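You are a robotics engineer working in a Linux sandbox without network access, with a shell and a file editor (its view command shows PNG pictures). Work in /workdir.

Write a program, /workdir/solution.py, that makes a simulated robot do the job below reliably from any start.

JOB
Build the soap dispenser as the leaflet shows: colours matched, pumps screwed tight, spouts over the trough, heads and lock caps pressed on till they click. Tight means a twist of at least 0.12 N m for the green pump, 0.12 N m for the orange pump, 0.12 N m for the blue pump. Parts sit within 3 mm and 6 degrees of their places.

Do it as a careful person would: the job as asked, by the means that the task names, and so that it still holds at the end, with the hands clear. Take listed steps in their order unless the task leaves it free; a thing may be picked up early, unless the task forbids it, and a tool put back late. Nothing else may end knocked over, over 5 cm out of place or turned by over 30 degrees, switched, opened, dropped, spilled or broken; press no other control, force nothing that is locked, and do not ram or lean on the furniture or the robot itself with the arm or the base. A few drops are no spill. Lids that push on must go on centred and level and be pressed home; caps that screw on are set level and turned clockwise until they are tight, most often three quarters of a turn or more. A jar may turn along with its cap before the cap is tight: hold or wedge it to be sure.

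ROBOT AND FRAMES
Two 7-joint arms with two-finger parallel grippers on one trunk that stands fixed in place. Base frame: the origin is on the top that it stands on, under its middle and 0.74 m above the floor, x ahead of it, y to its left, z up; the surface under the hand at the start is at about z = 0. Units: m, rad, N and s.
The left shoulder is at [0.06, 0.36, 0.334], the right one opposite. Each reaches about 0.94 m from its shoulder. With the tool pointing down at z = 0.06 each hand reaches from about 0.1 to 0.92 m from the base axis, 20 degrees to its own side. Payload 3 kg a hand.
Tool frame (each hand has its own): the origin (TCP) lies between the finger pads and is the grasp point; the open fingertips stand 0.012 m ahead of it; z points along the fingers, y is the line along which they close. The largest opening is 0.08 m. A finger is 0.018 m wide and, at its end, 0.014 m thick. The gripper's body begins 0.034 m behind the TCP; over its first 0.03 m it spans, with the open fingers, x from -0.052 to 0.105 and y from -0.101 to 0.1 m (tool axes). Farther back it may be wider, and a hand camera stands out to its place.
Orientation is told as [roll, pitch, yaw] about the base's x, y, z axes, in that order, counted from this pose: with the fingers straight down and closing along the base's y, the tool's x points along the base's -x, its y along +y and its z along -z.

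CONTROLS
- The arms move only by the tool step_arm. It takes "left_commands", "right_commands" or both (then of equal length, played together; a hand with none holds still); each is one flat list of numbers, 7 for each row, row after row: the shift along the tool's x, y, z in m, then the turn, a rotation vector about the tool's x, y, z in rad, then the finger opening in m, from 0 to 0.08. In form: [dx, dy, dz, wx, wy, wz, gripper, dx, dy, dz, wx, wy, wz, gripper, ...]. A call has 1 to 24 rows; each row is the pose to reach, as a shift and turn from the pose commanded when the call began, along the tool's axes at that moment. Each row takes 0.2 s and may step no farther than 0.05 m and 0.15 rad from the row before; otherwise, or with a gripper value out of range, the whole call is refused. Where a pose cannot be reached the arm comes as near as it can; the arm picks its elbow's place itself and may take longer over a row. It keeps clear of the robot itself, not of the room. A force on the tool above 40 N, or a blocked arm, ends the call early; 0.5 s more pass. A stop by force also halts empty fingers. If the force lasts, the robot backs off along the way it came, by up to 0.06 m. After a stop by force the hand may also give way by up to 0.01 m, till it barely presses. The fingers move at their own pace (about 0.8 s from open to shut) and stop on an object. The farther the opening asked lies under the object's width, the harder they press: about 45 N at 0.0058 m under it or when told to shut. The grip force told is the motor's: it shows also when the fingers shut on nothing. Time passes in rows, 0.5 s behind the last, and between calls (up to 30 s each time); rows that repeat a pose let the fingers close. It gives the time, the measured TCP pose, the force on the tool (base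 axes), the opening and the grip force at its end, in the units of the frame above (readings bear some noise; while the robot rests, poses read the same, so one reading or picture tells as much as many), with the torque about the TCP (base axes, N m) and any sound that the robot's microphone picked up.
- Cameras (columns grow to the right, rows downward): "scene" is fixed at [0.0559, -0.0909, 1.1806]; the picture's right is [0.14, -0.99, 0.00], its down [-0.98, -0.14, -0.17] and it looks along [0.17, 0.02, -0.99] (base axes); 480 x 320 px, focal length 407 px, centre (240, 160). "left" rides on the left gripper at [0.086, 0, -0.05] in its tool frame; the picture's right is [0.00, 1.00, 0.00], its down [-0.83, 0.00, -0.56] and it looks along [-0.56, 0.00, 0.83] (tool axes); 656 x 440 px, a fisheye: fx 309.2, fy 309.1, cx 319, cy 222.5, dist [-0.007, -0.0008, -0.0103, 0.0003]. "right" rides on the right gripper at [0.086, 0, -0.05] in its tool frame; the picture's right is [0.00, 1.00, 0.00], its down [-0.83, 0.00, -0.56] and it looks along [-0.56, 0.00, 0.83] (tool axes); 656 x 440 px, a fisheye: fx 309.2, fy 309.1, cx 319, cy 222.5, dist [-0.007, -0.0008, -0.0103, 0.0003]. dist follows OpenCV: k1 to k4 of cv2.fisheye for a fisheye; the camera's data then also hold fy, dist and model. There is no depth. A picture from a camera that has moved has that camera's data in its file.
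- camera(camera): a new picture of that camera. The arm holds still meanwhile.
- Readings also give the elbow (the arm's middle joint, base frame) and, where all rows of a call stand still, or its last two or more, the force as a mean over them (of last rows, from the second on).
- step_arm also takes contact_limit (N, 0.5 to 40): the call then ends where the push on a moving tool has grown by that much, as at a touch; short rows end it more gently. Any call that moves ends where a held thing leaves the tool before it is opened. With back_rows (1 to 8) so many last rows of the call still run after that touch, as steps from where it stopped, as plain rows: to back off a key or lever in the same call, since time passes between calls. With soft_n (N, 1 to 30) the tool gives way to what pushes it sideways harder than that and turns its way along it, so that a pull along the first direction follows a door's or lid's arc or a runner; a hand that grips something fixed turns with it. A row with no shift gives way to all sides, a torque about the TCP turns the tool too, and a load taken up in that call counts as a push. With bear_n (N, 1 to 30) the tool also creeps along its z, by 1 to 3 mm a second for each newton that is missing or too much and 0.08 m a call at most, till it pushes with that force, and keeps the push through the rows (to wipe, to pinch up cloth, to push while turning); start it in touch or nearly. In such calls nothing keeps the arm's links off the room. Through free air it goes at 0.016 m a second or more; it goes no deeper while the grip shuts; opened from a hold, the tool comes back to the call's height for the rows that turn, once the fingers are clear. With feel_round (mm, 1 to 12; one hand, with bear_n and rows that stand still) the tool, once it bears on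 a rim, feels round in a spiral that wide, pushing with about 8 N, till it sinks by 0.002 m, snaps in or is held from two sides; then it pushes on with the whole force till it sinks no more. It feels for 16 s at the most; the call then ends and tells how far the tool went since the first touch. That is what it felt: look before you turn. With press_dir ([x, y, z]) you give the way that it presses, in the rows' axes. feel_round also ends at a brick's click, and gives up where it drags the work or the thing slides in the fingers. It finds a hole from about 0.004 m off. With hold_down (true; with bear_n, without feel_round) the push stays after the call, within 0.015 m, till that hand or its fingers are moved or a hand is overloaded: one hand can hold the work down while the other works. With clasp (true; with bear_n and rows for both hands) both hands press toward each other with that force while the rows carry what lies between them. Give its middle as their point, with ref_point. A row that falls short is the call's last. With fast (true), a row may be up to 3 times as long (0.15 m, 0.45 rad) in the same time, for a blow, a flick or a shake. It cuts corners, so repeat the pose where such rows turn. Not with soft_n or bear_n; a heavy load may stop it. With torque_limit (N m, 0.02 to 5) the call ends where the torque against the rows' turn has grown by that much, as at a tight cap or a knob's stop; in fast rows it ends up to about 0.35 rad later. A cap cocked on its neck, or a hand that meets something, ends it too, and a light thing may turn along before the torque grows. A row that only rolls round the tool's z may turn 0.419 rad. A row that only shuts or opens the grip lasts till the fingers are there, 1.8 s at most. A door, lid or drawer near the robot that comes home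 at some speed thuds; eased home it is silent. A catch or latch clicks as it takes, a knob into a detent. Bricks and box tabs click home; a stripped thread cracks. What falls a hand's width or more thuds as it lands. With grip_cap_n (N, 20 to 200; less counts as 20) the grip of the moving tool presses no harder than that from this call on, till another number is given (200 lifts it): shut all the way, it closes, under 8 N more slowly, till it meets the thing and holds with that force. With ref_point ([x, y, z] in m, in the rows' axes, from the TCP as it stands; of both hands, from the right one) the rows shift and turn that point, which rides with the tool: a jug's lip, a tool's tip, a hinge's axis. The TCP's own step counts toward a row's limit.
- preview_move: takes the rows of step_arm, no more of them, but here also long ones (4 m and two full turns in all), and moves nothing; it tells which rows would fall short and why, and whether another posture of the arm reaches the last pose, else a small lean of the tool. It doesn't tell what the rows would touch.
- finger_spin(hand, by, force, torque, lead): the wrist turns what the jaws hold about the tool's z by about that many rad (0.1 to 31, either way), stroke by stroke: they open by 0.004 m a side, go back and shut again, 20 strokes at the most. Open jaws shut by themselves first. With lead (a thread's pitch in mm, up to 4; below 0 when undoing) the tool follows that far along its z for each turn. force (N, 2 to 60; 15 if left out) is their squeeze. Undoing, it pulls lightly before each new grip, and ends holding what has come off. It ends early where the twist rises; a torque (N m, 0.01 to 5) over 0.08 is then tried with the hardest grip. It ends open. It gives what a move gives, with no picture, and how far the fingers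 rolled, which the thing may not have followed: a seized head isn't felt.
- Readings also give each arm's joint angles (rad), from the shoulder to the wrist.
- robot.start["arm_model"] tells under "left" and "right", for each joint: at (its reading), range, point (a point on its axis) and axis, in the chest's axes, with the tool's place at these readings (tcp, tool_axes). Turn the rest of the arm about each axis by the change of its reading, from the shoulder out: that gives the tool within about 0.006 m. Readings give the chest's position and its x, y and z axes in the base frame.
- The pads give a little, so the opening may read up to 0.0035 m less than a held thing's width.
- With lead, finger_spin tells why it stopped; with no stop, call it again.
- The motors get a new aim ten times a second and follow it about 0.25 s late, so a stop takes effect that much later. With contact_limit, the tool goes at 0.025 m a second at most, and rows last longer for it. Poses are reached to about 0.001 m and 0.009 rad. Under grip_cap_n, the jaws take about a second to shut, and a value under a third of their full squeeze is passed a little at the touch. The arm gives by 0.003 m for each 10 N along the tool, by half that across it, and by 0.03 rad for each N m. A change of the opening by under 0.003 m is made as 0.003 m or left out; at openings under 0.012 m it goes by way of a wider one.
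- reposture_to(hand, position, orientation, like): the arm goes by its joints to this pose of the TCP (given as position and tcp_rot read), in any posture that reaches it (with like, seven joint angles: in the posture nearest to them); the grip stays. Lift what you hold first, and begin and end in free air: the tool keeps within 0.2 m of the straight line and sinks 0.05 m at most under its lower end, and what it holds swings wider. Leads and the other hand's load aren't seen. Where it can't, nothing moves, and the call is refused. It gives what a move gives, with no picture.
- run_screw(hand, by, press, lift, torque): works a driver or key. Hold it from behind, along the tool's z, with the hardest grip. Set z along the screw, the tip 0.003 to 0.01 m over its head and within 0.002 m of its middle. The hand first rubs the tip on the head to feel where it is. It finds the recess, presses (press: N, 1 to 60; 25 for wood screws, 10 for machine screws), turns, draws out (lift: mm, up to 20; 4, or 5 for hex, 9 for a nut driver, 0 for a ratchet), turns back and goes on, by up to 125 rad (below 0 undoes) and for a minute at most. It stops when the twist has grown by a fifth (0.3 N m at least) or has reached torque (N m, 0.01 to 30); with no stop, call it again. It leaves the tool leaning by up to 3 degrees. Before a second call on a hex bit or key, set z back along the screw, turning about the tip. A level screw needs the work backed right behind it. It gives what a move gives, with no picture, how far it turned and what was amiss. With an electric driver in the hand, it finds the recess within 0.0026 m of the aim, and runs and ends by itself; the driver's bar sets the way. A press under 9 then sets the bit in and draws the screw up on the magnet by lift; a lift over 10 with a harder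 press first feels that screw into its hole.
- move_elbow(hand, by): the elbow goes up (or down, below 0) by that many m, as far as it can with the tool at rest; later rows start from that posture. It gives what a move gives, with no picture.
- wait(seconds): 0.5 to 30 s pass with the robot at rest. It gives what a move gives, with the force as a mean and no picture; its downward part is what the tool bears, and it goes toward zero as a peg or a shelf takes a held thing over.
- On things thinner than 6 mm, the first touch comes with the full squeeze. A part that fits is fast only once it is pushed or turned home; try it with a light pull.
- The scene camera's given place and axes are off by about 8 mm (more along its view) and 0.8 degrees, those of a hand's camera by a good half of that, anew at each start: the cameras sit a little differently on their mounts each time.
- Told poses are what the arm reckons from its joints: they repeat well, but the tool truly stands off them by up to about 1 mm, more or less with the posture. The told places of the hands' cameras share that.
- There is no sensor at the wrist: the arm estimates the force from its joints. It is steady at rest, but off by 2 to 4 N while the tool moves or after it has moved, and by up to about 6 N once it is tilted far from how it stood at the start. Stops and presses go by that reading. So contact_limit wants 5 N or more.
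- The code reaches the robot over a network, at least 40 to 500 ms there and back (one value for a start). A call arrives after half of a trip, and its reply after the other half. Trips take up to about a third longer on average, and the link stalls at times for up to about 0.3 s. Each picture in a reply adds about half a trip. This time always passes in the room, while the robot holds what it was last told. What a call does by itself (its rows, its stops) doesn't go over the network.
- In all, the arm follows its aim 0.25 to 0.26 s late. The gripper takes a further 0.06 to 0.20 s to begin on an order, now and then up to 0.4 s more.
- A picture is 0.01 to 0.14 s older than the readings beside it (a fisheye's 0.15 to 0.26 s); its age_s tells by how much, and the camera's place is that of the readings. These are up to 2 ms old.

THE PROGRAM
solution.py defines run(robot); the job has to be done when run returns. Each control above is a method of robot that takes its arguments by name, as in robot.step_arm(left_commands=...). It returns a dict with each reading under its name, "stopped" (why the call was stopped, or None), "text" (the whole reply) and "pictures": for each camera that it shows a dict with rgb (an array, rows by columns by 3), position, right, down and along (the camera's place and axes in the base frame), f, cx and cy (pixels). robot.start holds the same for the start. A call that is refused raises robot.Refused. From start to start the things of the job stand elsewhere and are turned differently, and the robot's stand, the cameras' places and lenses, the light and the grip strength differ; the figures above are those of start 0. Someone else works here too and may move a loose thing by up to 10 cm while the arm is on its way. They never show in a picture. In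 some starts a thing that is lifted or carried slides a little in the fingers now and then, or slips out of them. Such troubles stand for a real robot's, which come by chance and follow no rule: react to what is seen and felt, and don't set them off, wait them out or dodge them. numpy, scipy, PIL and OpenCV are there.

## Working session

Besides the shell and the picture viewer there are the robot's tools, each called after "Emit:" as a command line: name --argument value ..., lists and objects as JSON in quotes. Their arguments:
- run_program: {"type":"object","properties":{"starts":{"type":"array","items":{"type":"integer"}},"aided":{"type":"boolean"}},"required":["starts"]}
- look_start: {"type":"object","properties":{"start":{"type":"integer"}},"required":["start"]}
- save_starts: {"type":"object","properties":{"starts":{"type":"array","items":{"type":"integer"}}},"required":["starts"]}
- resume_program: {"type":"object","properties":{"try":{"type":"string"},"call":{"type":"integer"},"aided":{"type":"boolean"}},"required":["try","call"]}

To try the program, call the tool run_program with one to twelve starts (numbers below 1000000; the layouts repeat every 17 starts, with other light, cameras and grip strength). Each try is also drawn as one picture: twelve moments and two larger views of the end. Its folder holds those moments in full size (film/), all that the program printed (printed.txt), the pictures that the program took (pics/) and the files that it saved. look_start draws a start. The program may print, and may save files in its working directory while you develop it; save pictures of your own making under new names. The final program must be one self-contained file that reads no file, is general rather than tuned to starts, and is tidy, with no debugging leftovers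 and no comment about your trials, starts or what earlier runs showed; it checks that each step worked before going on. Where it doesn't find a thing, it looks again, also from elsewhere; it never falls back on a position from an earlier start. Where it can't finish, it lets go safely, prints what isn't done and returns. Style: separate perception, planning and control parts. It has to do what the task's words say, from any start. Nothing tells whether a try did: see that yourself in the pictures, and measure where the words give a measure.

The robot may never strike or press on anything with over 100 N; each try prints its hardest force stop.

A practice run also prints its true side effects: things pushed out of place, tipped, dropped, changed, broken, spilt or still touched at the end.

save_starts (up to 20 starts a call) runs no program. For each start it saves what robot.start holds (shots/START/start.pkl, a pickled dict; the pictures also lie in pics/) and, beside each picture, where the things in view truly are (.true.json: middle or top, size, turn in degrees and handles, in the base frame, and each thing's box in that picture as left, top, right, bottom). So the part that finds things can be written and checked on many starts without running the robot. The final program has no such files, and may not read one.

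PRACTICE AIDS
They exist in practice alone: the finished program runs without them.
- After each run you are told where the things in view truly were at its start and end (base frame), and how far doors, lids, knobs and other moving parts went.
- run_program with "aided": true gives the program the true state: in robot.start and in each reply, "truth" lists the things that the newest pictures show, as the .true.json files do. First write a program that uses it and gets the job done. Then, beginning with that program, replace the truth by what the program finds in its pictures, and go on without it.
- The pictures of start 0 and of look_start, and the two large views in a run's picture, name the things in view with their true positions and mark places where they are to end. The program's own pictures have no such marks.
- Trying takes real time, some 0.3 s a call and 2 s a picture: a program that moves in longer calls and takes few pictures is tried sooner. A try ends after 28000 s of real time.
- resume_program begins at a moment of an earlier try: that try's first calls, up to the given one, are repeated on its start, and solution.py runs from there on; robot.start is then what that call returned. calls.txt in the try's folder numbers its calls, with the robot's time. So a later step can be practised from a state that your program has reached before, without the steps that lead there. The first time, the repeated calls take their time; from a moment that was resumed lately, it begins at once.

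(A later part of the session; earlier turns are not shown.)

```bash
cd /workdir && cat src/g_plan.py
```

```text
# ======================================================================================
# Planning: free space, postures, paths and transfers
# ======================================================================================

# Balls that cover the arm: link, centre in the link's frame, radius (mm).
BALLS = np.array([
    (0, 0, 0, 25, 88), (0, 0, 0, 70, 88), (0, 0, 0, 140, 74), (1, 0, 0, -130, 65), (1, 0, -30, -60, 65),
    (1, 0, -70, 0, 64), (1, 0, 0, 0, 64), (2, 0, 0, 70, 64), (2, 0, -60, 35, 62), (2, 0, -120, 0, 62),
    (2, 0, -180, 0, 62), (3, 0, 0, -90, 60), (3, 40, 25, -45, 58), (3, 83, 55, 0, 58), (4, 0, 0, 0, 58),
    (4, 0, 0, 55, 58), (4, -40, 45, 25, 58), (4, -83, 95, 0, 60), (5, 0, 0, -230, 60), (5, 0, 40, -180, 50),
    (5, 0, 75, -130, 38), (5, 0, 85, -75, 40), (5, 0, 80, 0, 54), (5, 0, 30, 0, 54), (6, 0, 0, 0, 54),
    (6, 45, 0, 0, 50), (6, 88, 35, 0, 50), (6, 88, -12, 0, 50), (7, 0, 0, 70, 48)])
BALL_LINKS, BALL_CENTRES, BALL_RADII = BALLS[:, 0], MM * BALLS[:, 1:4], MM * BALLS[:, 4]
TRUNK_BALLS, MOVING_BALLS, WRIST_BALLS, ARM_BALLS = slice(0, 10), slice(5, None), slice(20, None), slice(0, 21)

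# The plates of the arms, and the foot and the pole of the scene camera.
ROBOT_FITTINGS = Boxes.spanning(
    [((-0.095, 0.08), (side * 0.265, side * 0.455), (0, 0.025)) for side in (-1, 1)]
    + [((-0.045, 0.045), (-0.045, 0.045), (0, 0.06)), ((-0.06, 0.035), (-0.035, 0.035), (0, 0.092)),
       ((-0.1, 0.076), (-0.028, 0.028), (0.09, 0.111)), ((-0.2, 0.022), (-0.028, 0.028), (0.1, 0.3)),
       ((-0.25, 0), (-0.035, 0.035), (0.3, 1.2))])
ROBOT_FEET = Boxes.joined([ROBOT_FITTINGS, Boxes.spanning([((-0.03, 0.13), (side * 0.285, side * 0.435), (0, 0.1)) for side in (-1, 1)])])

FINGER_GAP = 0.0008     # least room at work: for the fingers,
PALM_GAP = 0.0025       # for the rest of the hand,
LINK_GAP = 0.02         # and for the arm
SELF_GAP = 0.0145       # between the parts of one arm
OTHER_GAP = 0.03        # between the two arms
TRAVEL_GAP = 0.025      # room wanted round the hand and its load on the way
JOINT_SLACK = 0.05
AGILITY = 0.035
PARK = np.array([0, -0.55, 0, -1.75, 0, 1.2, math.pi / 4])
PEER = np.array([0, -0.4, 0, -1.9, 0, 0.95, math.pi / 4])
DOWNWARD = 0.6          # pitch of the tool at which its camera looks straight down


def ball_centres(frames):
    links = frames[..., BALL_LINKS, :3, :]
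    return (links[..., :3] @ BALL_CENTRES[:, :, None])[..., 0] + links[..., 3]


def ball_gap(centres, radii, other_centres, other_radii):
    apart = np.linalg.norm(centres[..., :, None, :] - other_centres[..., None, :, :], axis=-1)
    return (apart - radii[:, None] - other_radii).min((-1, -2))


def arm_balls(postures):
    """Centres and radii of the balls that cover both arms."""
    return np.vstack([np.c_[ball_centres(ARMS[hand].frames(postures[hand])), BALL_RADII] for hand in HANDS])


def walls(ahead, left):
    return Boxes.spanning([((ahead, 2), (-2, 2), (0, 2)), ((-2, 2), (left, 2), (0, 2))])


def blanket(height, beyond=-2):
    """A layer that stands for whatever may be on the table."""
    return Boxes.spanning([((beyond, 2), (-2, 2), (-1, height))])


class Space:
    """The free space of one arm among the given things, above the given height and beside the other arm."""

    def __init__(self, world, hand, things, above=0.0, other_posture=PARK):
        self.arm = ARMS[hand]
        self.posture = world.postures[hand]
        frames = ARMS[OTHER[hand]].frames(other_posture)
        self.other_centres = ball_centres(frames)
        room = [blanket(above), ROBOT_FITTINGS, world.room, hand_boxes(WIDEST).at(frames[-1]).grown(0.01)]
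        self.obstacles = Boxes.joined(room + [thing.hull for thing in things])

    def gap(self, boxes, tools, enough=TRAVEL_GAP):
        """Room round boxes that ride with the tool, at each of the tool's poses."""
        return boxes.at(np.asarray(tools)).gaps_to(self.obstacles, enough).min(-1)

    def lets_work(self, tools, opening):
        return self.gap(PALM, tools, 0.01).min() > PALM_GAP and self.gap(fingers(opening), tools, 0.003).min() > FINGER_GAP

    def arm_gap(self, frames, boxes):
        """Room to spare round the links, and between the parts of the robot."""
        centres = ball_centres(frames)
        moving, radii = centres[..., MOVING_BALLS, :], BALL_RADII[MOVING_BALLS]
        low, high = self.obstacles.bounds()
        cloud, margin = moving.reshape(-1, len(radii), 3), radii[:, None] + LINK_GAP + 0.03
        within = (low[:, None] < cloud.max(0) + margin) & (high[:, None] > cloud.min(0) - margin)
        near = self.obstacles[within.all(2).any(1)]
        to_room = (near.gaps_to_points(moving).min(-1, initial=1) - radii).min(-1) - LINK_GAP
        hand = boxes.at(frames[..., -1, :, :])
        to_hand = (hand.gaps_to_points(centres[..., ARM_BALLS, :]).min(-1) - BALL_RADII[ARM_BALLS]).min(-1) - SELF_GAP
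        to_trunk = ball_gap(centres[..., WRIST_BALLS, :], BALL_RADII[WRIST_BALLS], centres[..., TRUNK_BALLS, :], BALL_RADII[TRUNK_BALLS])
        other_radii = BALL_RADII + np.where(BALL_LINKS > 0, OTHER_GAP, SELF_GAP)
        to_other = np.minimum((hand.gaps_to_points(self.other_centres).min(-1) - other_radii).min(-1),
                              ball_gap(moving, radii, self.other_centres, other_radii))
        return np.minimum.reduce([to_room, to_hand, to_trunk - SELF_GAP, to_other])

    def strain(self, postures):
        """How awkward the postures are: near a joint's limit, stretched out, folded up or twisted."""
        slack = np.maximum(self.arm.slack(postures), 0.01)
        stretch, fold = np.maximum(postures[..., 3] + 1.5, 0), np.maximum(-2.8 - postures[..., 3], 0)
        return 0.04 / slack + 1.2 * stretch ** 2 + 8 * fold + 0.08 * postures[..., 2] ** 2 + 0.08 * postures[..., 4] ** 2

    def course(self, tools, boxes=PALM, postures=None):
        """The easiest way for the arm to carry the tool through the poses: its cost and its posture at each."""
        tools = densely(tools)
        postures = self.arm.postures(tools[0]) if postures is None else postures
        postures = postures[self.arm.slack(postures) > JOINT_SLACK]
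        postures = postures[np.argsort(self.strain(postures))]
        tracks = postures[::max(1, len(postures) // 40), None]
        for tool in tools[1:]:
            if len(tracks):
                postures, reached = self.arm.follow(tracks[:, -1], tool)
                good = reached & (self.arm.slack(postures) > JOINT_SLACK) & (postures[:, 3] < -0.55)
                good &= np.abs(postures - tracks[:, -1]).max(1) < 0.5
                tracks = np.concatenate([tracks, postures[:, None]], 1)[good]
        costs = self.strain(tracks).max(1) + 0.05 * np.abs(tracks[:, -1] - self.posture).max(1)
        best = None
        for first in range(0, len(tracks), 8):
            some = np.argsort(costs)[first:first + 8]
            if best and costs[some[0]] > best[0]:
                break
            frames = self.arm.frames(tracks[some])
            for index, gap, agility in zip(some, self.arm_gap(frames, boxes).min(1), self.arm.agility(frames).min(1)):
                cost = costs[index] + 15 * max(0, 0.03 - gap) + 30 * max(0, 2 * AGILITY - agility)
                if gap > 0 and agility > AGILITY and (not best or cost < best[0]):
                    best = cost, tracks[index]
        return best

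    def detours(self, goal):
        """Random postures through which a path may lead: beside the straight way, and with the tool near its ends."""
        ends = np.array([self.posture, goal])
        vias = ends[0] + RANDOM.uniform(-0.3, 1.3, (250, 1)).clip(0, 1) * (ends[1] - ends[0])
        vias += RANDOM.uniform(0, 1, (250, 1)) * (PARK - vias) * (0.3, 1, 0.5, 1, 0.5, 1, 0.1)
        vias += RANDOM.uniform(0, 0.4, (250, 1)) * RANDOM.normal(size=(250, 7))
        jacobians = self.arm.jacobian(self.arm.frames(ends))
        for steps in (np.linalg.pinv(jacobians, 0.03)[..., :3], np.linalg.pinv(jacobians[:, :3] * (np.arange(7) < 4), 0.03)):
            near_ends = ends[:, None] + RANDOM.normal((0, 0, 0.1), 0.08, (2, 40, 3)) @ steps.swapaxes(1, 2)
            vias = np.vstack([vias, *near_ends])
        return vias[self.arm.slack(vias) > np.minimum(0.08, self.arm.slack(ends).min() - 0.01)]

    def path(self, goal, boxes, above):
        """Postures that lead by straight joint moves from the present one to the goal, or None.

        The arm keeps above the given height. Where an end lacks room or height, the way may lack as much near that end.
        """
        def rooms(frames):
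            tools, balls = frames[:, -1], (ball_centres(frames)[..., 2] - BALL_RADII)[:, MOVING_BALLS]
            return (np.c_[self.gap(boxes, tools), boxes.at(tools).bounds()[0][..., 2].min(1) - above],
                    np.c_[self.arm_gap(frames, boxes), balls.min(1) - LINK_GAP - above])

        ends = self.arm.frames(np.array([self.posture, goal]))
        hand_ends, link_ends = rooms(ends)
        hand_ends -= 0.3 * np.abs(hand_ends) + 0.001
        link_least = np.minimum(0, link_ends.min(0) - 0.002)
        agility = min(AGILITY, 0.7 * self.arm.agility(ends).min())

        def free(postures):
            frames = self.arm.frames(postures)
            away = np.linalg.norm(frames[:, None, -1, :3, 3] - ends[:, -1, :3, 3], axis=2)
            hand_least = np.minimum((hand_ends + 0.1 * away[..., None]).min(1), TRAVEL_GAP - 0.001)
            hand_rooms, link_rooms = rooms(frames)
            return (hand_rooms > hand_least).all(1) & (link_rooms > link_least).all(1) & (self.arm.agility(frames) > agility)

        @functools.cache
        def linked(i, j):
            count = 2 + int(np.abs(nodes[i] - nodes[j]).sum() / 0.04)
            postures = np.linspace(nodes[i], nodes[j], count)
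            return free(postures[count // 8::max(1, count // 4)]).all() and free(postures).all()

        nodes = np.array([self.posture, goal])
        if linked(0, 1):
            return [goal]
        vias = self.detours(goal)
        nodes = np.vstack([nodes, vias[free(vias)]])
        lengths = np.linalg.norm(nodes[:, None] - nodes, axis=2) + 0.3
        for _ in range(1500):
            total, before = csgraph.dijkstra(lengths, indices=0, return_predecessors=True)
            if np.isinf(total[1]):
                break
            route = [1]
            while route[0]:
                route.insert(0, before[route[0]])
            blocked = next((step for step in zip(route, route[1:]) if not linked(*sorted(step))), None)
            if blocked is None:
                return list(nodes[route[1:]])
            lengths[blocked] = lengths[blocked[::-1]] = 0
        return None


def densely(tools, step=0.02, turn=0.2):
    """The poses with more between them, on straight lines."""
    dense = [tools[0]]
    for a, b in zip(tools, tools[1:]):
        count = math.ceil(max(distance(a, b) / step, angle_between(a, b) / turn, 0.01))
        dense += between(a, b, np.arange(1, count + 1) / count)
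    return dense


def hand_boxes(opening, part=None, held=None):
    """Boxes round the hand and round the part that it holds, in the tool's frame."""
    return Boxes.joined([PALM, fingers(opening)] + ([part.kind.shape.hull.at(held)] if part else []))


@dataclass
class Load:
    """A part in a hand."""
    part: Thing
    grip: Grip
    held: np.ndarray        # the part's pose in the tool's frame
    origin: np.ndarray      # where it was taken from


@dataclass
class Visit:
    """How the hand comes to a part's place: the tool's poses from there outward, and the posture at the last."""
    place: np.ndarray
    tools: list
    posture: np.ndarray
    cost: float
    short: float = 0.0      # the part is let go that far over its place


@dataclass
class Transfer:
    """One carry of a part, to its seat or to a free spot of the table."""
    part: Thing
    hand: str
    grip: Grip
    take: Visit
    leave: Visit = None
    seats: bool = False

    @property
    def cost(self):
        return self.grip.cost + self.take.cost + (self.leave.cost if self.leave else 0)


def ways_out(tool, rise, boxes):
    """Ways from a working pose into free air, with their costs: straight up, on along the fingers, over the clutter."""
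    clear = raised(tool, rise + 0.006)
    back = -tool[:3, 2]
    steps = ((0.04, 0), (0, 0.04), (0.07, 0), (0.1, 0), (0.14, 0), (0.02, 0))
    for index, (along, up) in enumerate(steps):
        bend = shifted(clear, along * back + (0, 0, up))
        lacking = max(0, CLUTTER + TRAVEL_GAP - boxes.at(bend).bounds()[0][:, 2].min())
        for rest in sorted({lacking, lacking + 0.04, lacking / 2, 0}):
            yield 0.02 * index + 4 * abs(rest - lacking), [tool, clear, bend, raised(bend, rest)]


def visit(space, part, places, held, opening, rise):
    """The best visit to one of the places, for a part that lies at held in the tool's frame."""
    loaded = hand_boxes(opening, part, held)
    outer = Boxes.joined([loaded, fingers(WIDEST)])
    load = part.kind.shape.hull.at(held)
    working = np.array(places) @ inverse(held)
    palm_gaps, finger_gaps = space.gap(PALM, working, 0.015), space.gap(fingers(opening), working, 0.003)
    crowding = 25 * (0.015 - palm_gaps) + 100 * (0.003 - finger_gaps)
    fitting = np.flatnonzero((palm_gaps > PALM_GAP) & (finger_gaps > FINGER_GAP))
    reached = [(crowding[index] + course[0], index) for index in fitting for course in [space.course([working[index]], loaded)] if course]
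    best = None
    for least, index in sorted(reached)[:6]:
        if best and least + 0.15 > best.cost:
            break
        costs, ways = zip(*ways_out(working[index], rise, outer))
        rooms = space.gap(outer, [way[-1] for way in ways])
        costs = costs + 40 * (TRAVEL_GAP - rooms) + crowding[index]
        for cost, room, tools in sorted(zip(costs, rooms, ways), key=lambda option: option[0]):
            if best and cost > best.cost:
                break
            if room > 0.008 and space.lets_work(densely(tools, 0.01), opening):
                course = space.gap(load, densely(tools[1:], 0.01)[1:], 0.003).min() > 0.001 and space.course(tools, loaded)
                if course:
                    if not best or cost + course[0] < best.cost:
                        best = Visit(places[index], tools, course[1][-1], cost + course[0])
                    break
    return best


def spaces_among(world, things):
    return {hand: Space(world, hand, things) for hand in HANDS}


def taking(space, part, start, grip):
    """The best visit that takes the part at start with this grip, or None."""
    held = inverse(grip.tool)
    if (space.arm.hand, grip) in part.failed or PALM.gaps_to(part.kind.shape.hull.at(held), 0.01).min() < PALM_GAP:
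        return None
    places = [place @ grip.landing @ held for place in alike(part, start)]
    return visit(space, part, places, held, grip.open, max(part.kind.lift, part.kind.entry * part.askew))


def takes(spaces, part, start, grips):
    """The ways to take the part at start, the plainest grips first."""
    for grip, hand in itertools.product(sorted(grips, key=lambda grip: grip.cost), HANDS):
        take = taking(spaces[hand], part, start, grip)
        if take:
            yield Transfer(part, hand, grip, take)


def varied(grip, turn, rough):
    """A grip near the given one. A rough one may also be askew and off centre."""
    spare = min(abs(grip.drag) + 0.003, (WIDEST - grip.width - 0.008) / 2)
    rise, shift, tilt, slew, drag = RANDOM.uniform(-1, 1, 5) * (0.002, 0.004, 0.11, 0.13 * rough, 0.005 * rough)
    tool = turn @ raised(grip.tool, rise) @ pose((shift, 0, 0), (0, tilt, 0))
    return Grip(tool, grip.width, max(grip.cost, ROUGH * rough), np.clip(grip.drag + drag, -spare, spare), slew)


def odd_grips(spaces, part, place, rough):
    """For a cramped place: the roomiest of many grips that lie between the usual ones."""
    feet = arm_balls({hand: PARK for hand in HANDS})[np.tile(BALL_LINKS == 0, 2)]
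    space, fitting, rated = spaces[HANDS[0]], [], []
    for usual in part.kind.grips if rough else part.kind.fine_grips:
        odd = [varied(usual, turn, rough) for turn in part.kind.symmetries * (240 // part.kind.turns)]
        tools = np.array([place @ grip.landing for grip in odd])
        rooms = np.minimum.reduce([(PALM.at(tools).gaps_to_points(feet[:, :3]).min(-1) - feet[:, 3]).min(-1) - SELF_GAP,
                                   space.gap(PALM, tools) - PALM_GAP, 4 * (space.gap(fingers(usual.open), tools) - FINGER_GAP)])
        fitting += [(rooms[index], odd[index], tools[index]) for index in np.flatnonzero(rooms > 0)[:40]]
    for index, space in itertools.product(RANDOM.permutation(len(fitting))[:400], spaces.values()):
        room, grip, tool = fitting[index]
        postures = space.arm.postures(tool, 40)
        postures = postures[space.arm.slack(postures) > JOINT_SLACK]
        if len(postures):
            rated.append((min(room, space.arm_gap(space.arm.frames(postures), PALM).max()), grip))
    return list(dict.fromkeys(grip for room, grip in sorted(rated, key=lambda option: -option[0]) if room > 0))[:30]


def leaving(space, part, place, grip, held, rise):
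    """The best visit that leaves the part at the place, or a little over it where the fingers need the room."""
    for short in sorted({0, part.kind.fall}):
        leave = visit(space, part, alike(part, raised(place, short)), held, grip.open, max(rise - short, 0.004))
        if leave:
            return replace(leave, place=raised(leave.place, -short), short=short)
    return None


class Seating:
    """The ways to carry a part to its seat in one grip, among the given things."""

    def __init__(self, world, part, things):
        self.part, self.goal, self.spaces = part, world.goal(part), spaces_among(world, things)
        self.leave = functools.cache(self._leave)

    def _leave(self, hand, grip):
        return leaving(self.spaces[hand], self.part, self.goal, grip, inverse(grip.tool), self.part.kind.entry)

    def _reached_with(self, grips):
        return any((hand, grip) not in self.part.failed and self.leave(hand, grip) for grip in grips for hand in HANDS)

    def grips(self):
        """The grips worth trying: the usual ones, or odd ones where those do not reach the seat; none if it is shut off."""
        grips = self.part.kind.fine_grips
        if not self._reached_with(grips):
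            grips = odd_grips(self.spaces, self.part, raised(self.goal, self.part.kind.fall), False)
        return sorted(grips, key=lambda grip: grip.cost) if self._reached_with(grips) else []

    def cheapest(self, start):
        """The cheapest way from start, or None."""
        best = None
        for grip, hand in itertools.product(self.grips, HANDS):
            if best and grip.cost + 0.2 > best.cost:
                break
            take = self.leave(hand, grip) and taking(self.spaces[hand], self.part, start, grip)
            way = take and Transfer(self.part, hand, grip, take, self.leave(hand, grip), True)
            if way and (not best or way.cost < best.cost):
                best = way
        return best


def easiest_takes(world, part, things, count, grips=None):
    ways = itertools.islice(takes(spaces_among(world, things), part, part.pose, grips or part.kind.grips), count)
    return sorted(ways, key=lambda way: way.cost)


def ease(world, part, things):
    return min([way.cost for way in easiest_takes(world, part, things, 2)], default=np.inf)


def at_its_turn(world, part):
    """The other things as they will stand once all parts before this one are seated."""
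    earlier = world.parts[:world.parts.index(part)]
    return [replace(other, pose=world.goal(other)) for other in earlier] + world.besides(part, *earlier)


def free_spots(world, part, hand):
    """Places on the table for the part, far from everything else and handy for the hand; the best first."""
    low, high = np.maximum(world.table[0] + 0.15, (0.14, -0.75)), np.minimum(world.table[1] - 0.15, (0.62, 0.75))
    yaws = np.arange(0, 2 * math.pi / part.kind.turns, math.pi / 4)
    spots = np.array([planar(x, y, 0, yaw) for x in np.arange(low[0], high[0], 0.04)
                      for y in np.arange(low[1], high[1], 0.04) for yaw in yaws])
    column = part.kind.shape.outline.grown(np.array([0, 0, 0.1]))
    others = Boxes.joined([ROBOT_FEET] + [thing.hull for thing in world.besides(part)])
    room = column.at(spots).gaps_to(others, 0.12)[:, 0]
    reach = np.linalg.norm(spots[:, :2, 3] - ARMS[hand].base[:2, 3], axis=1)
    onward = np.linalg.norm(spots[:, :2, 3] - world.stand.pose[:2, 3], axis=1)
    costs = 4 * np.maximum(np.abs(reach - 0.45) - 0.12, 0) + onward - 12 * room
    chosen = []
    for index in np.argsort(costs):
        if room[index] > 0.03 and all(distance(spots[index], spot) + 0.1 * angle_between(spots[index], spot) > 0.07 for spot in chosen):
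            chosen.append(spots[index])
            yield spots[index]
            if len(chosen) == 20:
                return


class Relaying:
    """The ways to set a part down on a free spot, from which it can go on to its seat."""

    def __init__(self, world, part):
        self.world, self.part = world, part
        self.spaces = spaces_among(world, world.besides(part))
        self.seating = Seating(world, part, at_its_turn(world, part))
        self.stands_up = functools.cache(lambda hand, grip: self.upright(hand, grip, inverse(grip.tool)))

    def _visits(self, hand, grip, held, rests):
        """Visits to the free spots: the easy ones as they come, then the others."""
        hard = []
        for spot, rest in itertools.product(free_spots(self.world, self.part, hand), rests):
            leave = leaving(self.spaces[hand], self.part, spot @ rest, grip, held, 0)
            if leave and leave.cost < 2.5:
                yield leave
            elif leave:
                hard.append(leave)
        yield from sorted(hard, key=lambda leave: leave.cost)[:4]

    def upright(self, hand, grip, held, limit=np.inf):
        """A visit that leaves the part upright where it can be seated for less than the limit, or None."""
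        for leave in self._visits(hand, grip, held, [np.eye(4)]):
            onward = self.seating.cheapest(leave.place)
            if onward and onward.cost < limit:
                return leave
        return None

    def flat(self, hand, grip, held):
        """A visit that lays a plate flat where another grip can stand it up, or None."""
        for leave in self._visits(hand, grip, held, [FLAT, planar(yaw=math.pi) @ FLAT]) if self.part.kind is PLATE else ():
            ways = takes(self.spaces, self.part, leave.place, RIGHTING)
            if any(way.take.cost < 2 and self.stands_up(way.hand, way.grip) for way in ways):
                return leave
        return None


def relay(world, part, limit=np.inf, grips=None):
    """A way to bring the part out into the open, or None."""
    relaying = Relaying(world, part)
    if part.kind is PUMP or not relaying.seating.grips:
        return None
    ways = easiest_takes(world, part, world.besides(part), 12, grips)[:5]
    for leave in [functools.partial(relaying.upright, limit=limit)] + [relaying.flat] * math.isinf(limit):
        for way in ways:
            way.leave = leave(way.hand, way.grip, inverse(way.grip.tool))
            if way.leave:
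                return way
    return None


def hemmed_in(world, part):
    """A way to bring a part out into the open that none of the usual grips can take, or None."""
    odd = odd_grips(spaces_among(world, world.besides(part)), part, part.pose, True)
    return relay(world, part, grips=odd) if odd else None


def near(thing, other, reach):
    return thing.kind.shape.outline.at(thing.pose).gaps_to(other.kind.shape.outline.at(other.pose), reach)[0] < reach


def next_transfer(world, part):
    """The next carry on the way to seating the part, or None.

    A later part that the growing dispenser would shut in is fetched out first. A part that cannot go to its seat
    in one grip is set down in the open. If no hand can get at it or at its seat, a neighbour is.
    """
    loose = [other for other in world.parts if other is not part and other.loose]
    for other in loose:
        if near(other, world.stand, 0.12):
            later = ease(world, other, at_its_turn(world, other))
            now = ease(world, other, world.besides(other)) if later > 2 else later
            way = hemmed_in(world, other) if np.isinf(now) else later > now + 1.5 and relay(world, other)
            if way:
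                return way
    seating = Seating(world, part, world.besides(part))
    way = seating.cheapest(part.pose)
    if way and way.cost < way.take.cost + ROUGH:
        return way
    way = relay(world, part, way.cost - way.take.cost - 1 if way else np.inf) or way
    cramped = part if seating.grips else replace(part, pose=seating.goal)
    neighbours = sorted((other for other in loose if near(other, cramped, 0.1)), key=lambda other: distance(other.pose, cramped.pose))
    return way or next(filter(None, (relay(world, other) for other in neighbours)), None) or hemmed_in(world, part)


def placing(world, hand, load, seats):
    """Where a load goes: to its seat if that is wanted and can be done, or else to a free spot, or back."""
    part, grip, held, relaying = load.part, load.grip, load.held, Relaying(world, load.part)
    space = relaying.spaces[hand]
    seat = seats and not grip.rough and leaving(space, part, world.goal(part), grip, held, part.kind.entry)
    leave = (seat or part.kind is not PUMP and relaying.upright(hand, grip, held) or relaying.flat(hand, grip, held)
             or leaving(space, part, load.origin, grip, held, part.kind.lift))
    return Transfer(part, hand, grip, None, leave, bool(seat))


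@dataclass
class Stance:
    """How a hand works straight down on a seated part: the tool's poses from there upward, and its sweep to each side."""
    hand: str
    tools: list
    posture: np.ndarray
    sweep: float


def stance(world, part, height, opening, sweeps):
    """The easiest stance with the tool that high over the part's seat, or None."""
    best, boxes = (np.inf, None), hand_boxes(opening)
    for hand, space in spaces_among(world, world.besides(part)).items():
        for sweep, yaw in itertools.product(sweeps, np.radians(np.arange(0, 360, 30))):
            tool = world.goal(part) @ planar(z=height, yaw=yaw) @ TOOL_DOWN
            tools = [tool @ planar(yaw=sweep), tool @ planar(yaw=-sweep), tool @ planar(z=-0.06)]
            course = space.lets_work(densely(tools), opening) and space.course(tools, boxes)
            cost = course and course[0] + 2 * (sweeps[0] - sweep) - 100 * space.gap(fingers(opening), densely(tools), 0.008).min()
            if course and cost < best[0]:
                best = cost, Stance(hand, [tool, tools[-1]], course[1][-1], sweep)
    return best[1]


def sight(point, ray, yaw, pitch, mount):
    """The tool's pose at which the point lies at the end of the ray, which is told in the camera's frame."""
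    tool = planar(yaw=yaw) @ pose(turn=(0, pitch, 0)) @ TOOL_DOWN
    return shifted(tool, point - apply(tool @ mount, ray))


def vantages(world, hands, point, distances, count, taken=()):
    """Hands and postures that show the point from as many different sides as possible, in a handy order.

    A hand with a load looks past it.
    """
    options = []
    for hand in hands:
        space, boxes, mount = Space(world, hand.name, world.things, CLUTTER + 0.015), hand.boxes, hand.camera.mount
        ray = unit(np.array([0.7 if hand.load else 0, 0, 1]))
        for yaw, pitch in itertools.product(np.radians(np.arange(-135, 181, 45) + RANDOM.uniform(-15, 15)), (0, DOWNWARD)):
            for away in distances:
                tool = sight(point, away * ray, yaw, pitch, mount)
                course = space.gap(boxes, [tool])[0] >= TRAVEL_GAP and space.course([tool], boxes)
                if course:
                    options.append((course[0] + 3 * away, hand.name, course[1][-1], tool @ mount))
                    break
    chosen = []
    while options and len(chosen) < count:
        eyes = [*taken, *(option[3] for option in chosen)]
        novelty = [min([angle_between(eye, other) + 4 * distance(eye, other) for other in eyes], default=0) - cost
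                   for cost, _, _, eye in options]
        chosen.append(options.pop(np.argmax(novelty)))
    return [(hand, posture) for _, hand, posture, _ in sorted(chosen, key=lambda option: (option[1], option[2][6]))]
```

```bash
cd /workdir && cat src/h_control.py src/i_scout.py; cat dev/hook.py
```

```text
# ======================================================================================
# Control: one hand's moves, grip and camera
# ======================================================================================

SWING = np.array([0.9] * 6 + [2.0])     # longest move of each joint in one call
TOUCH = 8                               # force that counts as a touch
OUT_OF_REACH = "out of reach"


class Trouble(Exception):
    """A step did not go as planned."""


class Blocked(Trouble):
    """The hand does not get to where it was meant to go."""


def floats(values):
    return [float(value) for value in np.ravel(values)]


class Hand:
    """Drives one arm and keeps its latest readings."""

    def __init__(self, robot, world, name):
        self.robot, self.world, self.name = robot, world, name
        self.arm = ARMS[name]
        self.camera = None
        self.load = None
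        self.way_out = []       # poses that lead from the place of work into free air
        self.clicked = False
        self._read(robot.start)
        self.aim = self.pose
        self.opening = min(WIDEST, self.width)

    def _read(self, reply):
        def reading(key):
            return reply[f"{self.name}_{key}"]

        self.pose = pose(reading("position"), Rotation.from_euler("xyz", reading("tcp_rot")).as_rotvec()) @ TOOL_DOWN
        self.force, self.torque = np.array(reading("contact_force")), np.array(reading("torque"))
        self.width = reading("gripper_width")
        self.world.postures[self.name] = self.arm.from_readings(np.array(reading("joint angles")))
        self.stopped = reply.get("stopped") or OUT_OF_REACH * (OUT_OF_REACH in reply.get("text", ""))
        self.clicked |= any(sound in (reply.get("heard") or "") for sound in ("snap", "click"))
        if self.stopped:
            self.aim = self.pose
        if self.load:
            self._mind_load()

    def _mind_load(self):
        part = self.load.part
        part.pose = self.pose @ self.load.held
        if "left the tool" in self.stopped or not self.spans(self.load.grip.width):
            part.pose = raised(part.pose, -part.hull.bounds()[0][:, 2].min())
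            part.in_hand, part.askew, self.load = False, True, None
            raise Trouble(f"the {part} has slipped out of the fingers")

    @property
    def posture(self):
        return self.world.postures[self.name]

    @property
    def boxes(self):
        return hand_boxes(self.width, self.load.part, self.load.held) if self.load else hand_boxes(self.width)

    def play(self, tools, **options):
        """Runs the tool through the poses, one row each. Tells whether it got to the end."""
        for first in range(0, len(tools), 24):
            steps = [inverse(self.aim) @ tool for tool in tools[first:first + 24]]
            rows = [[*step[:3, 3], *turn_of(step), self.opening] for step in steps]
            reply = self.robot.step_arm(**{f"{self.name}_commands": floats(rows)}, **options)
            self.aim = self.aim @ pose(steps[-1][:3, 3], turn_of(steps[-1]))
            self._read(reply)
            if self.stopped:
                return False
        return True

    def move(self, *tools, step=0.025, **options):
        return self.play(densely([self.aim, *tools], step, 0.12)[1:], **options)

    def open_to(self, opening):
        if opening != self.opening:
            self.opening = opening
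            self.play([self.aim])

    def creep(self, *tools, gently=False):
        """Moves on till the first touch; gently where one is expected. Tells whether there was none."""
        return self.move(*tools, step=0.0025 if gently else 0.008, contact_limit=TOUCH)

    def steer(self, tool, points):
        """Goes to the pose, and makes up for sticking joints till the points, which ride with the tool, are in line."""
        self.move(tool)
        for _ in range(3):
            if np.linalg.norm((apply(self.pose, points) - apply(tool, points))[:, :2], axis=1).max() < 0.5 * MM:
                break
            self.move(*between(self.aim, tool @ inverse(self.pose) @ self.aim, [0.6]))

    def bear(self, force, **options):
        """Pushes straight down for a second."""
        self.play([self.aim] * 5, bear_n=force, press_dir=floats(-self.aim[2, :3]), **options)
        self.aim = self.pose

    def retreat(self):
        """Goes on along the way out, if it is still on it, and opens empty fingers. Tells whether it got to the end."""
        free = self.move(*[tool for tool in self.way_out if tool[2, 3] > self.pose[2, 3] + MM])
        self.way_out = []
        if free and not self.load:
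            self.open_to(WIDEST)
        return free

    def spans(self, width):
        """Whether the shut fingers have something of that width between them."""
        return max(0.3 * width, width - 6 * MM) < self.width < width + 3 * MM

    def close_on(self, part, grip):
        """Shuts the fingers, which centre and square the part between them. Tells whether they hold it."""
        self.open_to(0)
        if self.spans(grip.width):
            meant = inverse(grip.tool)
            off = (inverse(self.pose) @ part.pose - meant)[:3, 3] * (1, 0, 1)
            self.load = Load(part, grip, shifted(meant, off * (np.linalg.norm(off) < 3 * MM)), part.pose)
            part.in_hand, part.on, part.askew, self.clicked = True, None, False, False
        return part.in_hand

    def let_go(self):
        load, self.load = self.load, None
        load.part.in_hand = False
        self.open_to(load.grip.open)

    def swing(self, posture, split=True):
        """A straight move of the joints. One that is refused is tried in halves, and then as a move of the tool."""
        tool = self.arm.tool(posture)
        angles = Rotation.from_matrix((tool @ TOOL_DOWN)[:3, :3]).as_euler("xyz")
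        try:
            reply = self.robot.reposture_to(hand=self.name, position=floats(tool[:3, 3]), orientation=floats(angles),
                                            like=floats(self.arm.to_readings(posture)))
        except self.robot.Refused:
            if split:
                self.swing((self.posture + posture) / 2, False)
                self.swing(posture, False)
            else:
                self.move(*self.arm.tool(np.linspace(self.posture, posture, 6)[1:]))
        else:
            self.aim = tool
            self._read(reply)
        if self.stopped:
            raise Blocked(f"the {self.name} arm was stopped on its way: {self.stopped}")

    def route(self, posture):
        """A path round everything that is known, and over the clutter if there is one; or None."""
        space = Space(self.world, self.name, self.world.things, other_posture=self.world.postures[OTHER[self.name]])
        return space.path(posture, self.boxes, CLUTTER) or space.path(posture, self.boxes, 0)

    def travel(self, posture):
        self.retreat()
        path = self.route(posture)
        if not path and self.pose[2, 3] < 0.3 and self.creep(raised(self.aim, 0.05)):
            path = self.route(posture)
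        if not path:
            raise Blocked(f"the {self.name} arm finds no free path")
        for goal in path:
            count = math.ceil(np.abs((goal - self.posture) / SWING).max())
            for stop in np.linspace(self.posture, goal, count + 1)[1:]:
                self.swing(stop)

    def look(self):
        self._read(self.robot.wait(seconds=0.5))
        picture = self.robot.camera(camera=self.name)["pictures"][self.name]
        if self.camera is None:
            axes = Rotation.from_matrix(np.c_[picture["right"], picture["down"], picture["along"]])
            self.camera = Camera(inverse(self.pose) @ pose(picture["position"], axes.as_rotvec()), np.zeros(2))
        load = self.load and self.load.part.kind.shape.hull.at(self.load.held)
        return View(picture, self.pose, self.width, self.camera, arm_balls(self.world.postures), load)


class Crew:
    """Both hands. Only one of them is away from its parking posture at a time."""

    def __init__(self, robot, world):
        self.hands = {name: Hand(robot, world, name) for name in HANDS}

    def __iter__(self):
        return iter(self.hands.values())

    @property
    def loaded(self):
        return next((hand for hand in self if hand.load), None)

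    def park(self, names=HANDS):
        for name in names:
            if np.abs(self.hands[name].posture - PARK).max() > 0.05:
                self.hands[name].travel(PARK)

    def bring(self, name, posture):
        self.park([OTHER[name]])
        self.hands[name].travel(posture)
        return self.hands[name]
# ======================================================================================
# The job: getting to know the room and the things
# ======================================================================================

# Grids of points over which the table is searched, one after another: their x, and their y from the stand's.
SWEEPS = (((0.13, 0.42), (-0.39, -0.13, 0.13, 0.39)), ((0.02, 0.28, 0.55), (-0.52, -0.26, 0, 0.26, 0.52)),
          ((0.15, 0.4), (-0.65, -0.2, 0.2, 0.65)))


class Scout:
    """Takes the pictures that tell where the room and the things are."""

    def __init__(self, world, crew):
        self.world, self.crew = world, crew

    def views_from(self, stations):
        views = []
        for name, posture in stations:
            try:
                views.append(self.crew.bring(name, posture).look())
            except Blocked as trouble:
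                print(f"a view is left out: {trouble}")
        return views

    def views_of(self, point, distances, count, hands=None, unlike=()):
        return self.views_from(vantages(self.world, hands or self.crew, point, distances, count, [view.pose for view in unlike]))

    def overview(self):
        return self.views_from([(name, posture) for name in HANDS for posture in (PEER, PARK)])

    def learn_room(self):
        """Raises the hands and finds the table, the walls and the leaflet from above."""
        world = self.world
        ahead, left = np.max([hand.pose[:2, 3] for hand in self.crew], 0) + 0.13
        world.room = Boxes.joined([blanket(0.28, beyond=0.42), walls(max(0.75, ahead), max(0.5, left))])
        for hand in self.crew:
            hand.move(raised(hand.aim, 0.1))
        self.crew.park()
        views = self.overview()
        for hand in self.crew:
            hand.camera.table_tint = table_tint([view for view in views if view.camera is hand.camera])
        world.table = Survey(views).table()
        world.leaflet.pose = find_leaflet(world, views)
        if world.leaflet.pose is not None:
            world.room = walls(*world.table[1])
        return views

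    def calibrate(self, views):
        """Learns how each camera truly sits on its hand, from views all round the stand."""
        world = self.world
        for hand in self.crew:
            for _ in range(3):
                matches = survey_of(world, views).matches(world.stand, np.eye(4), 1)
                if matches:
                    place = matches[0][1]
                    around = self.views_of(place[:3, 3] + (0, 0, 0.02), (0.27, 0.35), 8, [hand])
                    trials = [calibrate(world.stand, place @ planar(yaw=twin), around, [world.leaflet])
                              for twin in STAND.twins if around]
                    support, mount = max(trials, key=lambda trial: trial[0], default=(0, None))
                    if support > 0.65:
                        hand.camera.mount = mount
                        break
                views = self.overview()
            else:
                print(f"the {hand.name} camera stays as it was told")

    def survey(self, recalibrate=False):
        """Finds everything anew. Looks closer at what has fallen or is in doubt, and elsewhere for what is missing."""
        world, views = self.world, [hand.look() for hand in self.crew] + self.overview()
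        if world.stand.pose is None:
            world.stand.pose = getattr(survey_of(world, views).find(world.stand), "pose", None)
        middle = np.mean(world.table, 0)[1] if world.stand.pose is None else world.stand.pose[1, 3]
        unsure = [part for part in world.parts if part.askew]
        for tries, (xs, ys) in enumerate(SWEEPS):
            sought = {thing: thing.pose for thing in unsure if thing.pose is not None}
            if not tries or len(sought) < len(unsure):
                views += self.sweep(xs, middle + np.array(ys))
            for thing, place in sought.items():
                thing.askew |= tries > 1 and thing in world.parts
                views += self.views_of(place[:3, 3], (0.22, 0.28, 0.35), 4 if thing.askew else 2)
            doubtful = locate(world, views)
            if recalibrate and not tries:
                marks = [thing for thing in world.besides(*doubtful) if thing.kind not in (LEAFLET, CRADLE, PLATE, CAP)]
                Adjustment(marks, views, world.besides(*marks)).refine()
                doubtful = locate(world, views)
            strayed = [thing for thing, place in sought.items() if thing.askew and distance(thing.pose, place) > 0.05]
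            unsure = doubtful + [thing for thing in strayed if thing not in doubtful]
            if not unsure:
                break

    def seek_stand(self, hand):
        """Looks for the stand round its last known place. Tells whether it was found."""
        views = self.views_of(self.world.stand.pose[:3, 3], (0.3, 0.38), 3, [hand])
        return bool(views) and relocate_stand(self.world, views)

    def sweep(self, xs, ys):
        stations = [station for x in xs for y in ys for station in vantages(self.world, self.crew, (x, y, 0), (0.35,), 1)]
        return self.views_from(sorted(stations, key=lambda station: (station[0], station[1][0])))
import pickle,time
np.set_printoptions(precision=3,suppress=True,linewidth=170)
_LOG=open('log.txt','w'); CLK=[0]
def log(*a): print(*a,file=_LOG,flush=True)
_print=print
def print(*a,**k):
    _print(*a,**k)
    if 'file' not in k: log('!!',*a)
def show(T): return '['+' '.join(f'{x:.1f}' for x in T[:3,3]*1000)+'|'+' '.join(f'{x:.1f}' for x in np.degrees(turn_of(T)))+']'
_vi=View.__init__
def _vi2(s,picture,*a): _vi(s,picture,*a); s.pic={k:picture[k] for k in('rgb','f','fy','cx','cy','dist')}; s.opening=a[1]
View.__init__=_vi2
_lk=Hand.look; NV=[0]
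def _lk2(s):
    v=_lk(s); v.side=s.name; NV[0]+=1; v.n=NV[0]; w=s.world
    v.load=s.load and (w.parts.index(s.load.part),s.load.held)
    if w.stand.pose is not None: pickle.dump(dict(vdict(v),world=wdict(w)),open(f'v{v.n}.pkl','wb'))
    return v
Hand.look=_lk2
def vdict(v): return dict(pic=v.pic,tool=v.tool,mount=v.camera.mount,tint=v.camera.table_tint,balls=v.balls,hand=v.side,opening=v.opening,load=v.load,n=v.n)
def wdict(w): return dict(table=w.table,things=[(t.pose,None if t.on is None else w.fixtures.index(t.on)) for t in w.fixtures+w.parts],in_hand=[k for k,p in enumerate(w.parts) if p.in_hand],askew=[k for k,p in enumerate(w.parts) if p.askew])
_loc=locate; NL=[0]; QUIET=[0]
def locate(w,views):
    QUIET[0]=1; before=wdict(w); d=_loc(w,views); NL[0]+=1; QUIET[0]=0
    pickle.dump(dict(views=[vdict(v) for v in views],before=before,after=wdict(w)),open(f'locate{NL[0]}.pkl','wb'))
    moved=[f'{t}{show(t.pose)}' for t,(P,_) in zip(w.fixtures+w.parts,before['things']) if P is not None and t.pose is not None and distance(P,t.pose)>0.006]
    log('locate',NL[0],len(views),'doubt',[str(t) for t in d],'moved',moved); return d
_cal=calibrate
def calibrate(t,g,V,sc):
    QUIET[0]=1; f,M=_cal(t,g,V,sc); QUIET[0]=0
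    if f>0.5: log('cal',len(V),round(f,2),show(inverse(V[0].camera.mount)@M))
    return f,M
_ar=Adjustment.refine
def _ar2(s):
    r=_ar(s)
    if len(s.things)>1: log('adjust',round(r,2),*[show(inverse(M)@c.mount) for M,c in zip(s.mounts,s.cameras)])
    return r
Adjustment.refine=_ar2
_fit=fit
def fit(thing,guess,views,play,*a,**k):
    f=_fit(thing,guess,views,play,*a,**k)
    if not QUIET[0] and NL[0]: log(f'     fit v{views[-1].n} {thing} {play[0]*1000:.1f}',show(inverse(guess)@f.pose),f'{f.support:.2f}/{f.count}')
    return f
_rd=Hand._read
def _rd2(s,r):
    CLK[0]=r.get('clock')
    try: _rd(s,r)
    finally:
        if s.stopped or r.get('heard'): log(f'     t={CLK[0]} z={s.pose[2,3]*1000:.1f} F={s.force} Tz={s.torque[2]:.2f} w={s.width}',r.get('heard') or '',s.stopped[:150])
Hand._read=_rd2
def _trace(cls,name,before,after=None):
    f=getattr(cls,name)
    def g(s,*a,**k):
        if before: log(before(s,*a,**k))
        r=f(s,*a,**k)
        if after: log(after(s,r,*a,**k))
        return r
    setattr(cls,name,g)
_trace(Builder,'take',lambda s,w:f"== t={CLK[0]} cpu={time.process_time():.0f} take {w.part} {w.hand} grip#{w.part.kind.grips.index(w.grip) if w.grip in w.part.kind.grips else -1} {w.grip.cost:.1f}+{w.take.cost:.1f}+{w.leave.cost:.1f} {'' if w.seats else 'RELAY '+show(w.leave.place)}",lambda s,r,w:f'   took {r} w={s.crew.hands[w.hand].width}')
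def _rel(s,h): p=h.load.part; return show(inverse(s.world.goal(p,p.pose))@p.pose)
_trace(Builder,'seat',lambda s,h,short:f'   touch {_rel(s,h)} short={short}',lambda s,r,h,short:f'   seated {_rel(s,h)} fast={h.load.part.fast}')
_trace(Builder,'recover',lambda s,afresh:f'== t={CLK[0]} recover {afresh}',lambda s,r,afresh:f'   recovered t={CLK[0]} cpu={time.process_time():.0f}')
_trace(Scout,'seek_stand',None,lambda s,r,h:f'   seek {r} {show(s.world.stand.pose)}{tline(s.world.stand)}')
_trace(Builder,'screw',lambda s,p:f'== t={CLK[0]} screw {p}',lambda s,r,p:f'   screwed t={CLK[0]}')
_trace(Builder,'tap_home',lambda s,p:f'== t={CLK[0]} tap {p}')
_trace(Hand,'steer',None,lambda s,r,t,P:f'   miss {((apply(s.pose,P)-apply(t,P))[:,:2]*1000).round(1).tolist()}')

# ---- truth logging (aided tries only)
KN={'dispenser stand':STAND,'square bottle':BOTTLE,'name plate':PLATE,'lock bar':BAR,'drip trough':TROUGH,'pump':PUMP,'pump head':HEAD,'lock cap':CAP}
MID={STAND:(0,0,.0535),BOTTLE:(0,0,.051),PLATE:(0,0,.016),BAR:(0,0,.003),TROUGH:(0,0,.0085),PUMP:(0,0,-.0146),HEAD:(0,-.0205,.01),CAP:(0,0,.0097)}
TRUTH=[None]; SEEN={}
def truth_of(th):
    best=None
    for t in TRUTH[0] or []:
        n=t['name']; col=n.split()[0] if n.split()[0] in COLOURS else ''
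        if KN.get(n[len(col):].strip()) is th.kind and col==th.colour:
            e=np.array(t['centre'])-apply(th.pose,MID[th.kind])
            if best is None or np.linalg.norm(e)<np.linalg.norm(best[0]): best=(e,t)
    return best
def tline(th):
    b=truth_of(th)
    if not b: return ''
    e,t=b; return f" T{(e@th.pose[:3,:3]*1000).round(1).tolist()} yaw{np.degrees(wrap(np.radians(t['yaw'])-yaw_of(th.pose),2*math.pi/th.kind.turns)) if th.kind.turns!=ROUND else 0:.1f} tilt{t['tilt']}/{np.degrees(tilt_of(th.pose)):.0f}"
class Spy:
    def __init__(s,r): s._r=r
    def __getattr__(s,k): return getattr(s._r,k)
    def camera(s,**k):
        r=s._r.camera(**k); TRUTH[0]=r.get('truth')
        for t in TRUTH[0] or []:
            old=SEEN.get(t['name']); c=np.array(t['centre']); SEEN[t['name']]=(c,t['yaw'],t['tilt'])
            held=any(p.in_hand and t['name'].startswith(p.colour) and KN.get(t['name'][len(p.colour):].strip()) is p.kind for p in W[0].parts)
            if held: SEEN[t['name']]=None
            elif old and t['name']!='lock cap' and (np.linalg.norm(c-old[0])>0.0035 or abs(t['tilt']-old[2])>4): log(f"   ** v{NV[0]+1} {t['name']} {old[0]} -> {c} yaw {old[1]}->{t['yaw']} tilt {t['tilt']}")
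        return r
W=[None]
_bi=Builder.__init__
def _bi2(s,robot): _bi(s,Spy(robot)); W[0]=s.world
Builder.__init__=_bi2
_fih=fit_in_hand
def fit_in_hand(world,part,held,view):
    f=_fih(world,part,held,view); log(f'   hand v{view.n} before{tline(replace(part,pose=view.tool@held))} after{tline(replace(part,pose=view.tool@f.pose))} d={show(inverse(held)@f.pose)}'); return f
_vd=vdict
def vdict(v): return dict(_vd(v),truth=TRUTH[0])
_cf=confirm
def confirm(world,thing,views,shift,**k):
    r=_cf(world,thing,views,shift,**k)
    if shift<=1 and thing.kind in MID: log(f'       {thing} {r}{tline(thing)}')
    return r
_pl=Hand.play
def _pl2(s,tools,**o):
    t0=s.torque[2]; r=_pl(s,tools,**o)
    if len(tools)==2 and tools[0] is tools[1]: log(f'     test Tz {t0:.2f} -> {s.torque[2]:.2f} lag {angle_between(s.pose,tools[0]):.3f} z={s.pose[2,3]*1000:.1f}')
    if 'torque_limit' in o: log(f'     stroke {r} Tz {t0:.2f} -> {s.torque[2]:.2f} Fz {s.force[2]} z={s.pose[2,3]*1000:.1f} w={s.width}')
    return r
Hand.play=_pl2
_fis=fit_in_seat
def fit_in_seat(world,part,view):
    got=[]; global fit; f0=fit
    def fit(*a,**k): got.append(f0(*a,**k)); return got[-1]
    try: r=_fis(world,part,view)
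    finally: fit=f0
    log(f'   inseat v{view[-1].n} {part} {bool(r)} {show(inverse(part.pose)@got[0].pose)} {got[0].support:.2f}/{got[0].count}{tline(part)}'); return r
_ff=find_fallen
def find_fallen(world,survey,part):
    f=_ff(world,survey,part); log(f'   fallen {part} {show(f.pose)} {f.support:.2f}/{f.count} askew={part.askew}{tline(replace(part,pose=f.pose))}'); return f
def _rp(s,**k):
    try: return s._r.reposture_to(**k)
    except s._r.Refused as e:
        log('   REFUSED',k['hand'],'from',W[0].postures[k['hand']].round(3).tolist(),'to',ARMS[k['hand']].from_readings(np.array(k['like'])).round(3).tolist(),'other',W[0].postures[OTHER[k['hand']]].round(2).tolist(),e); raise
Spy.reposture_to=_rp
```

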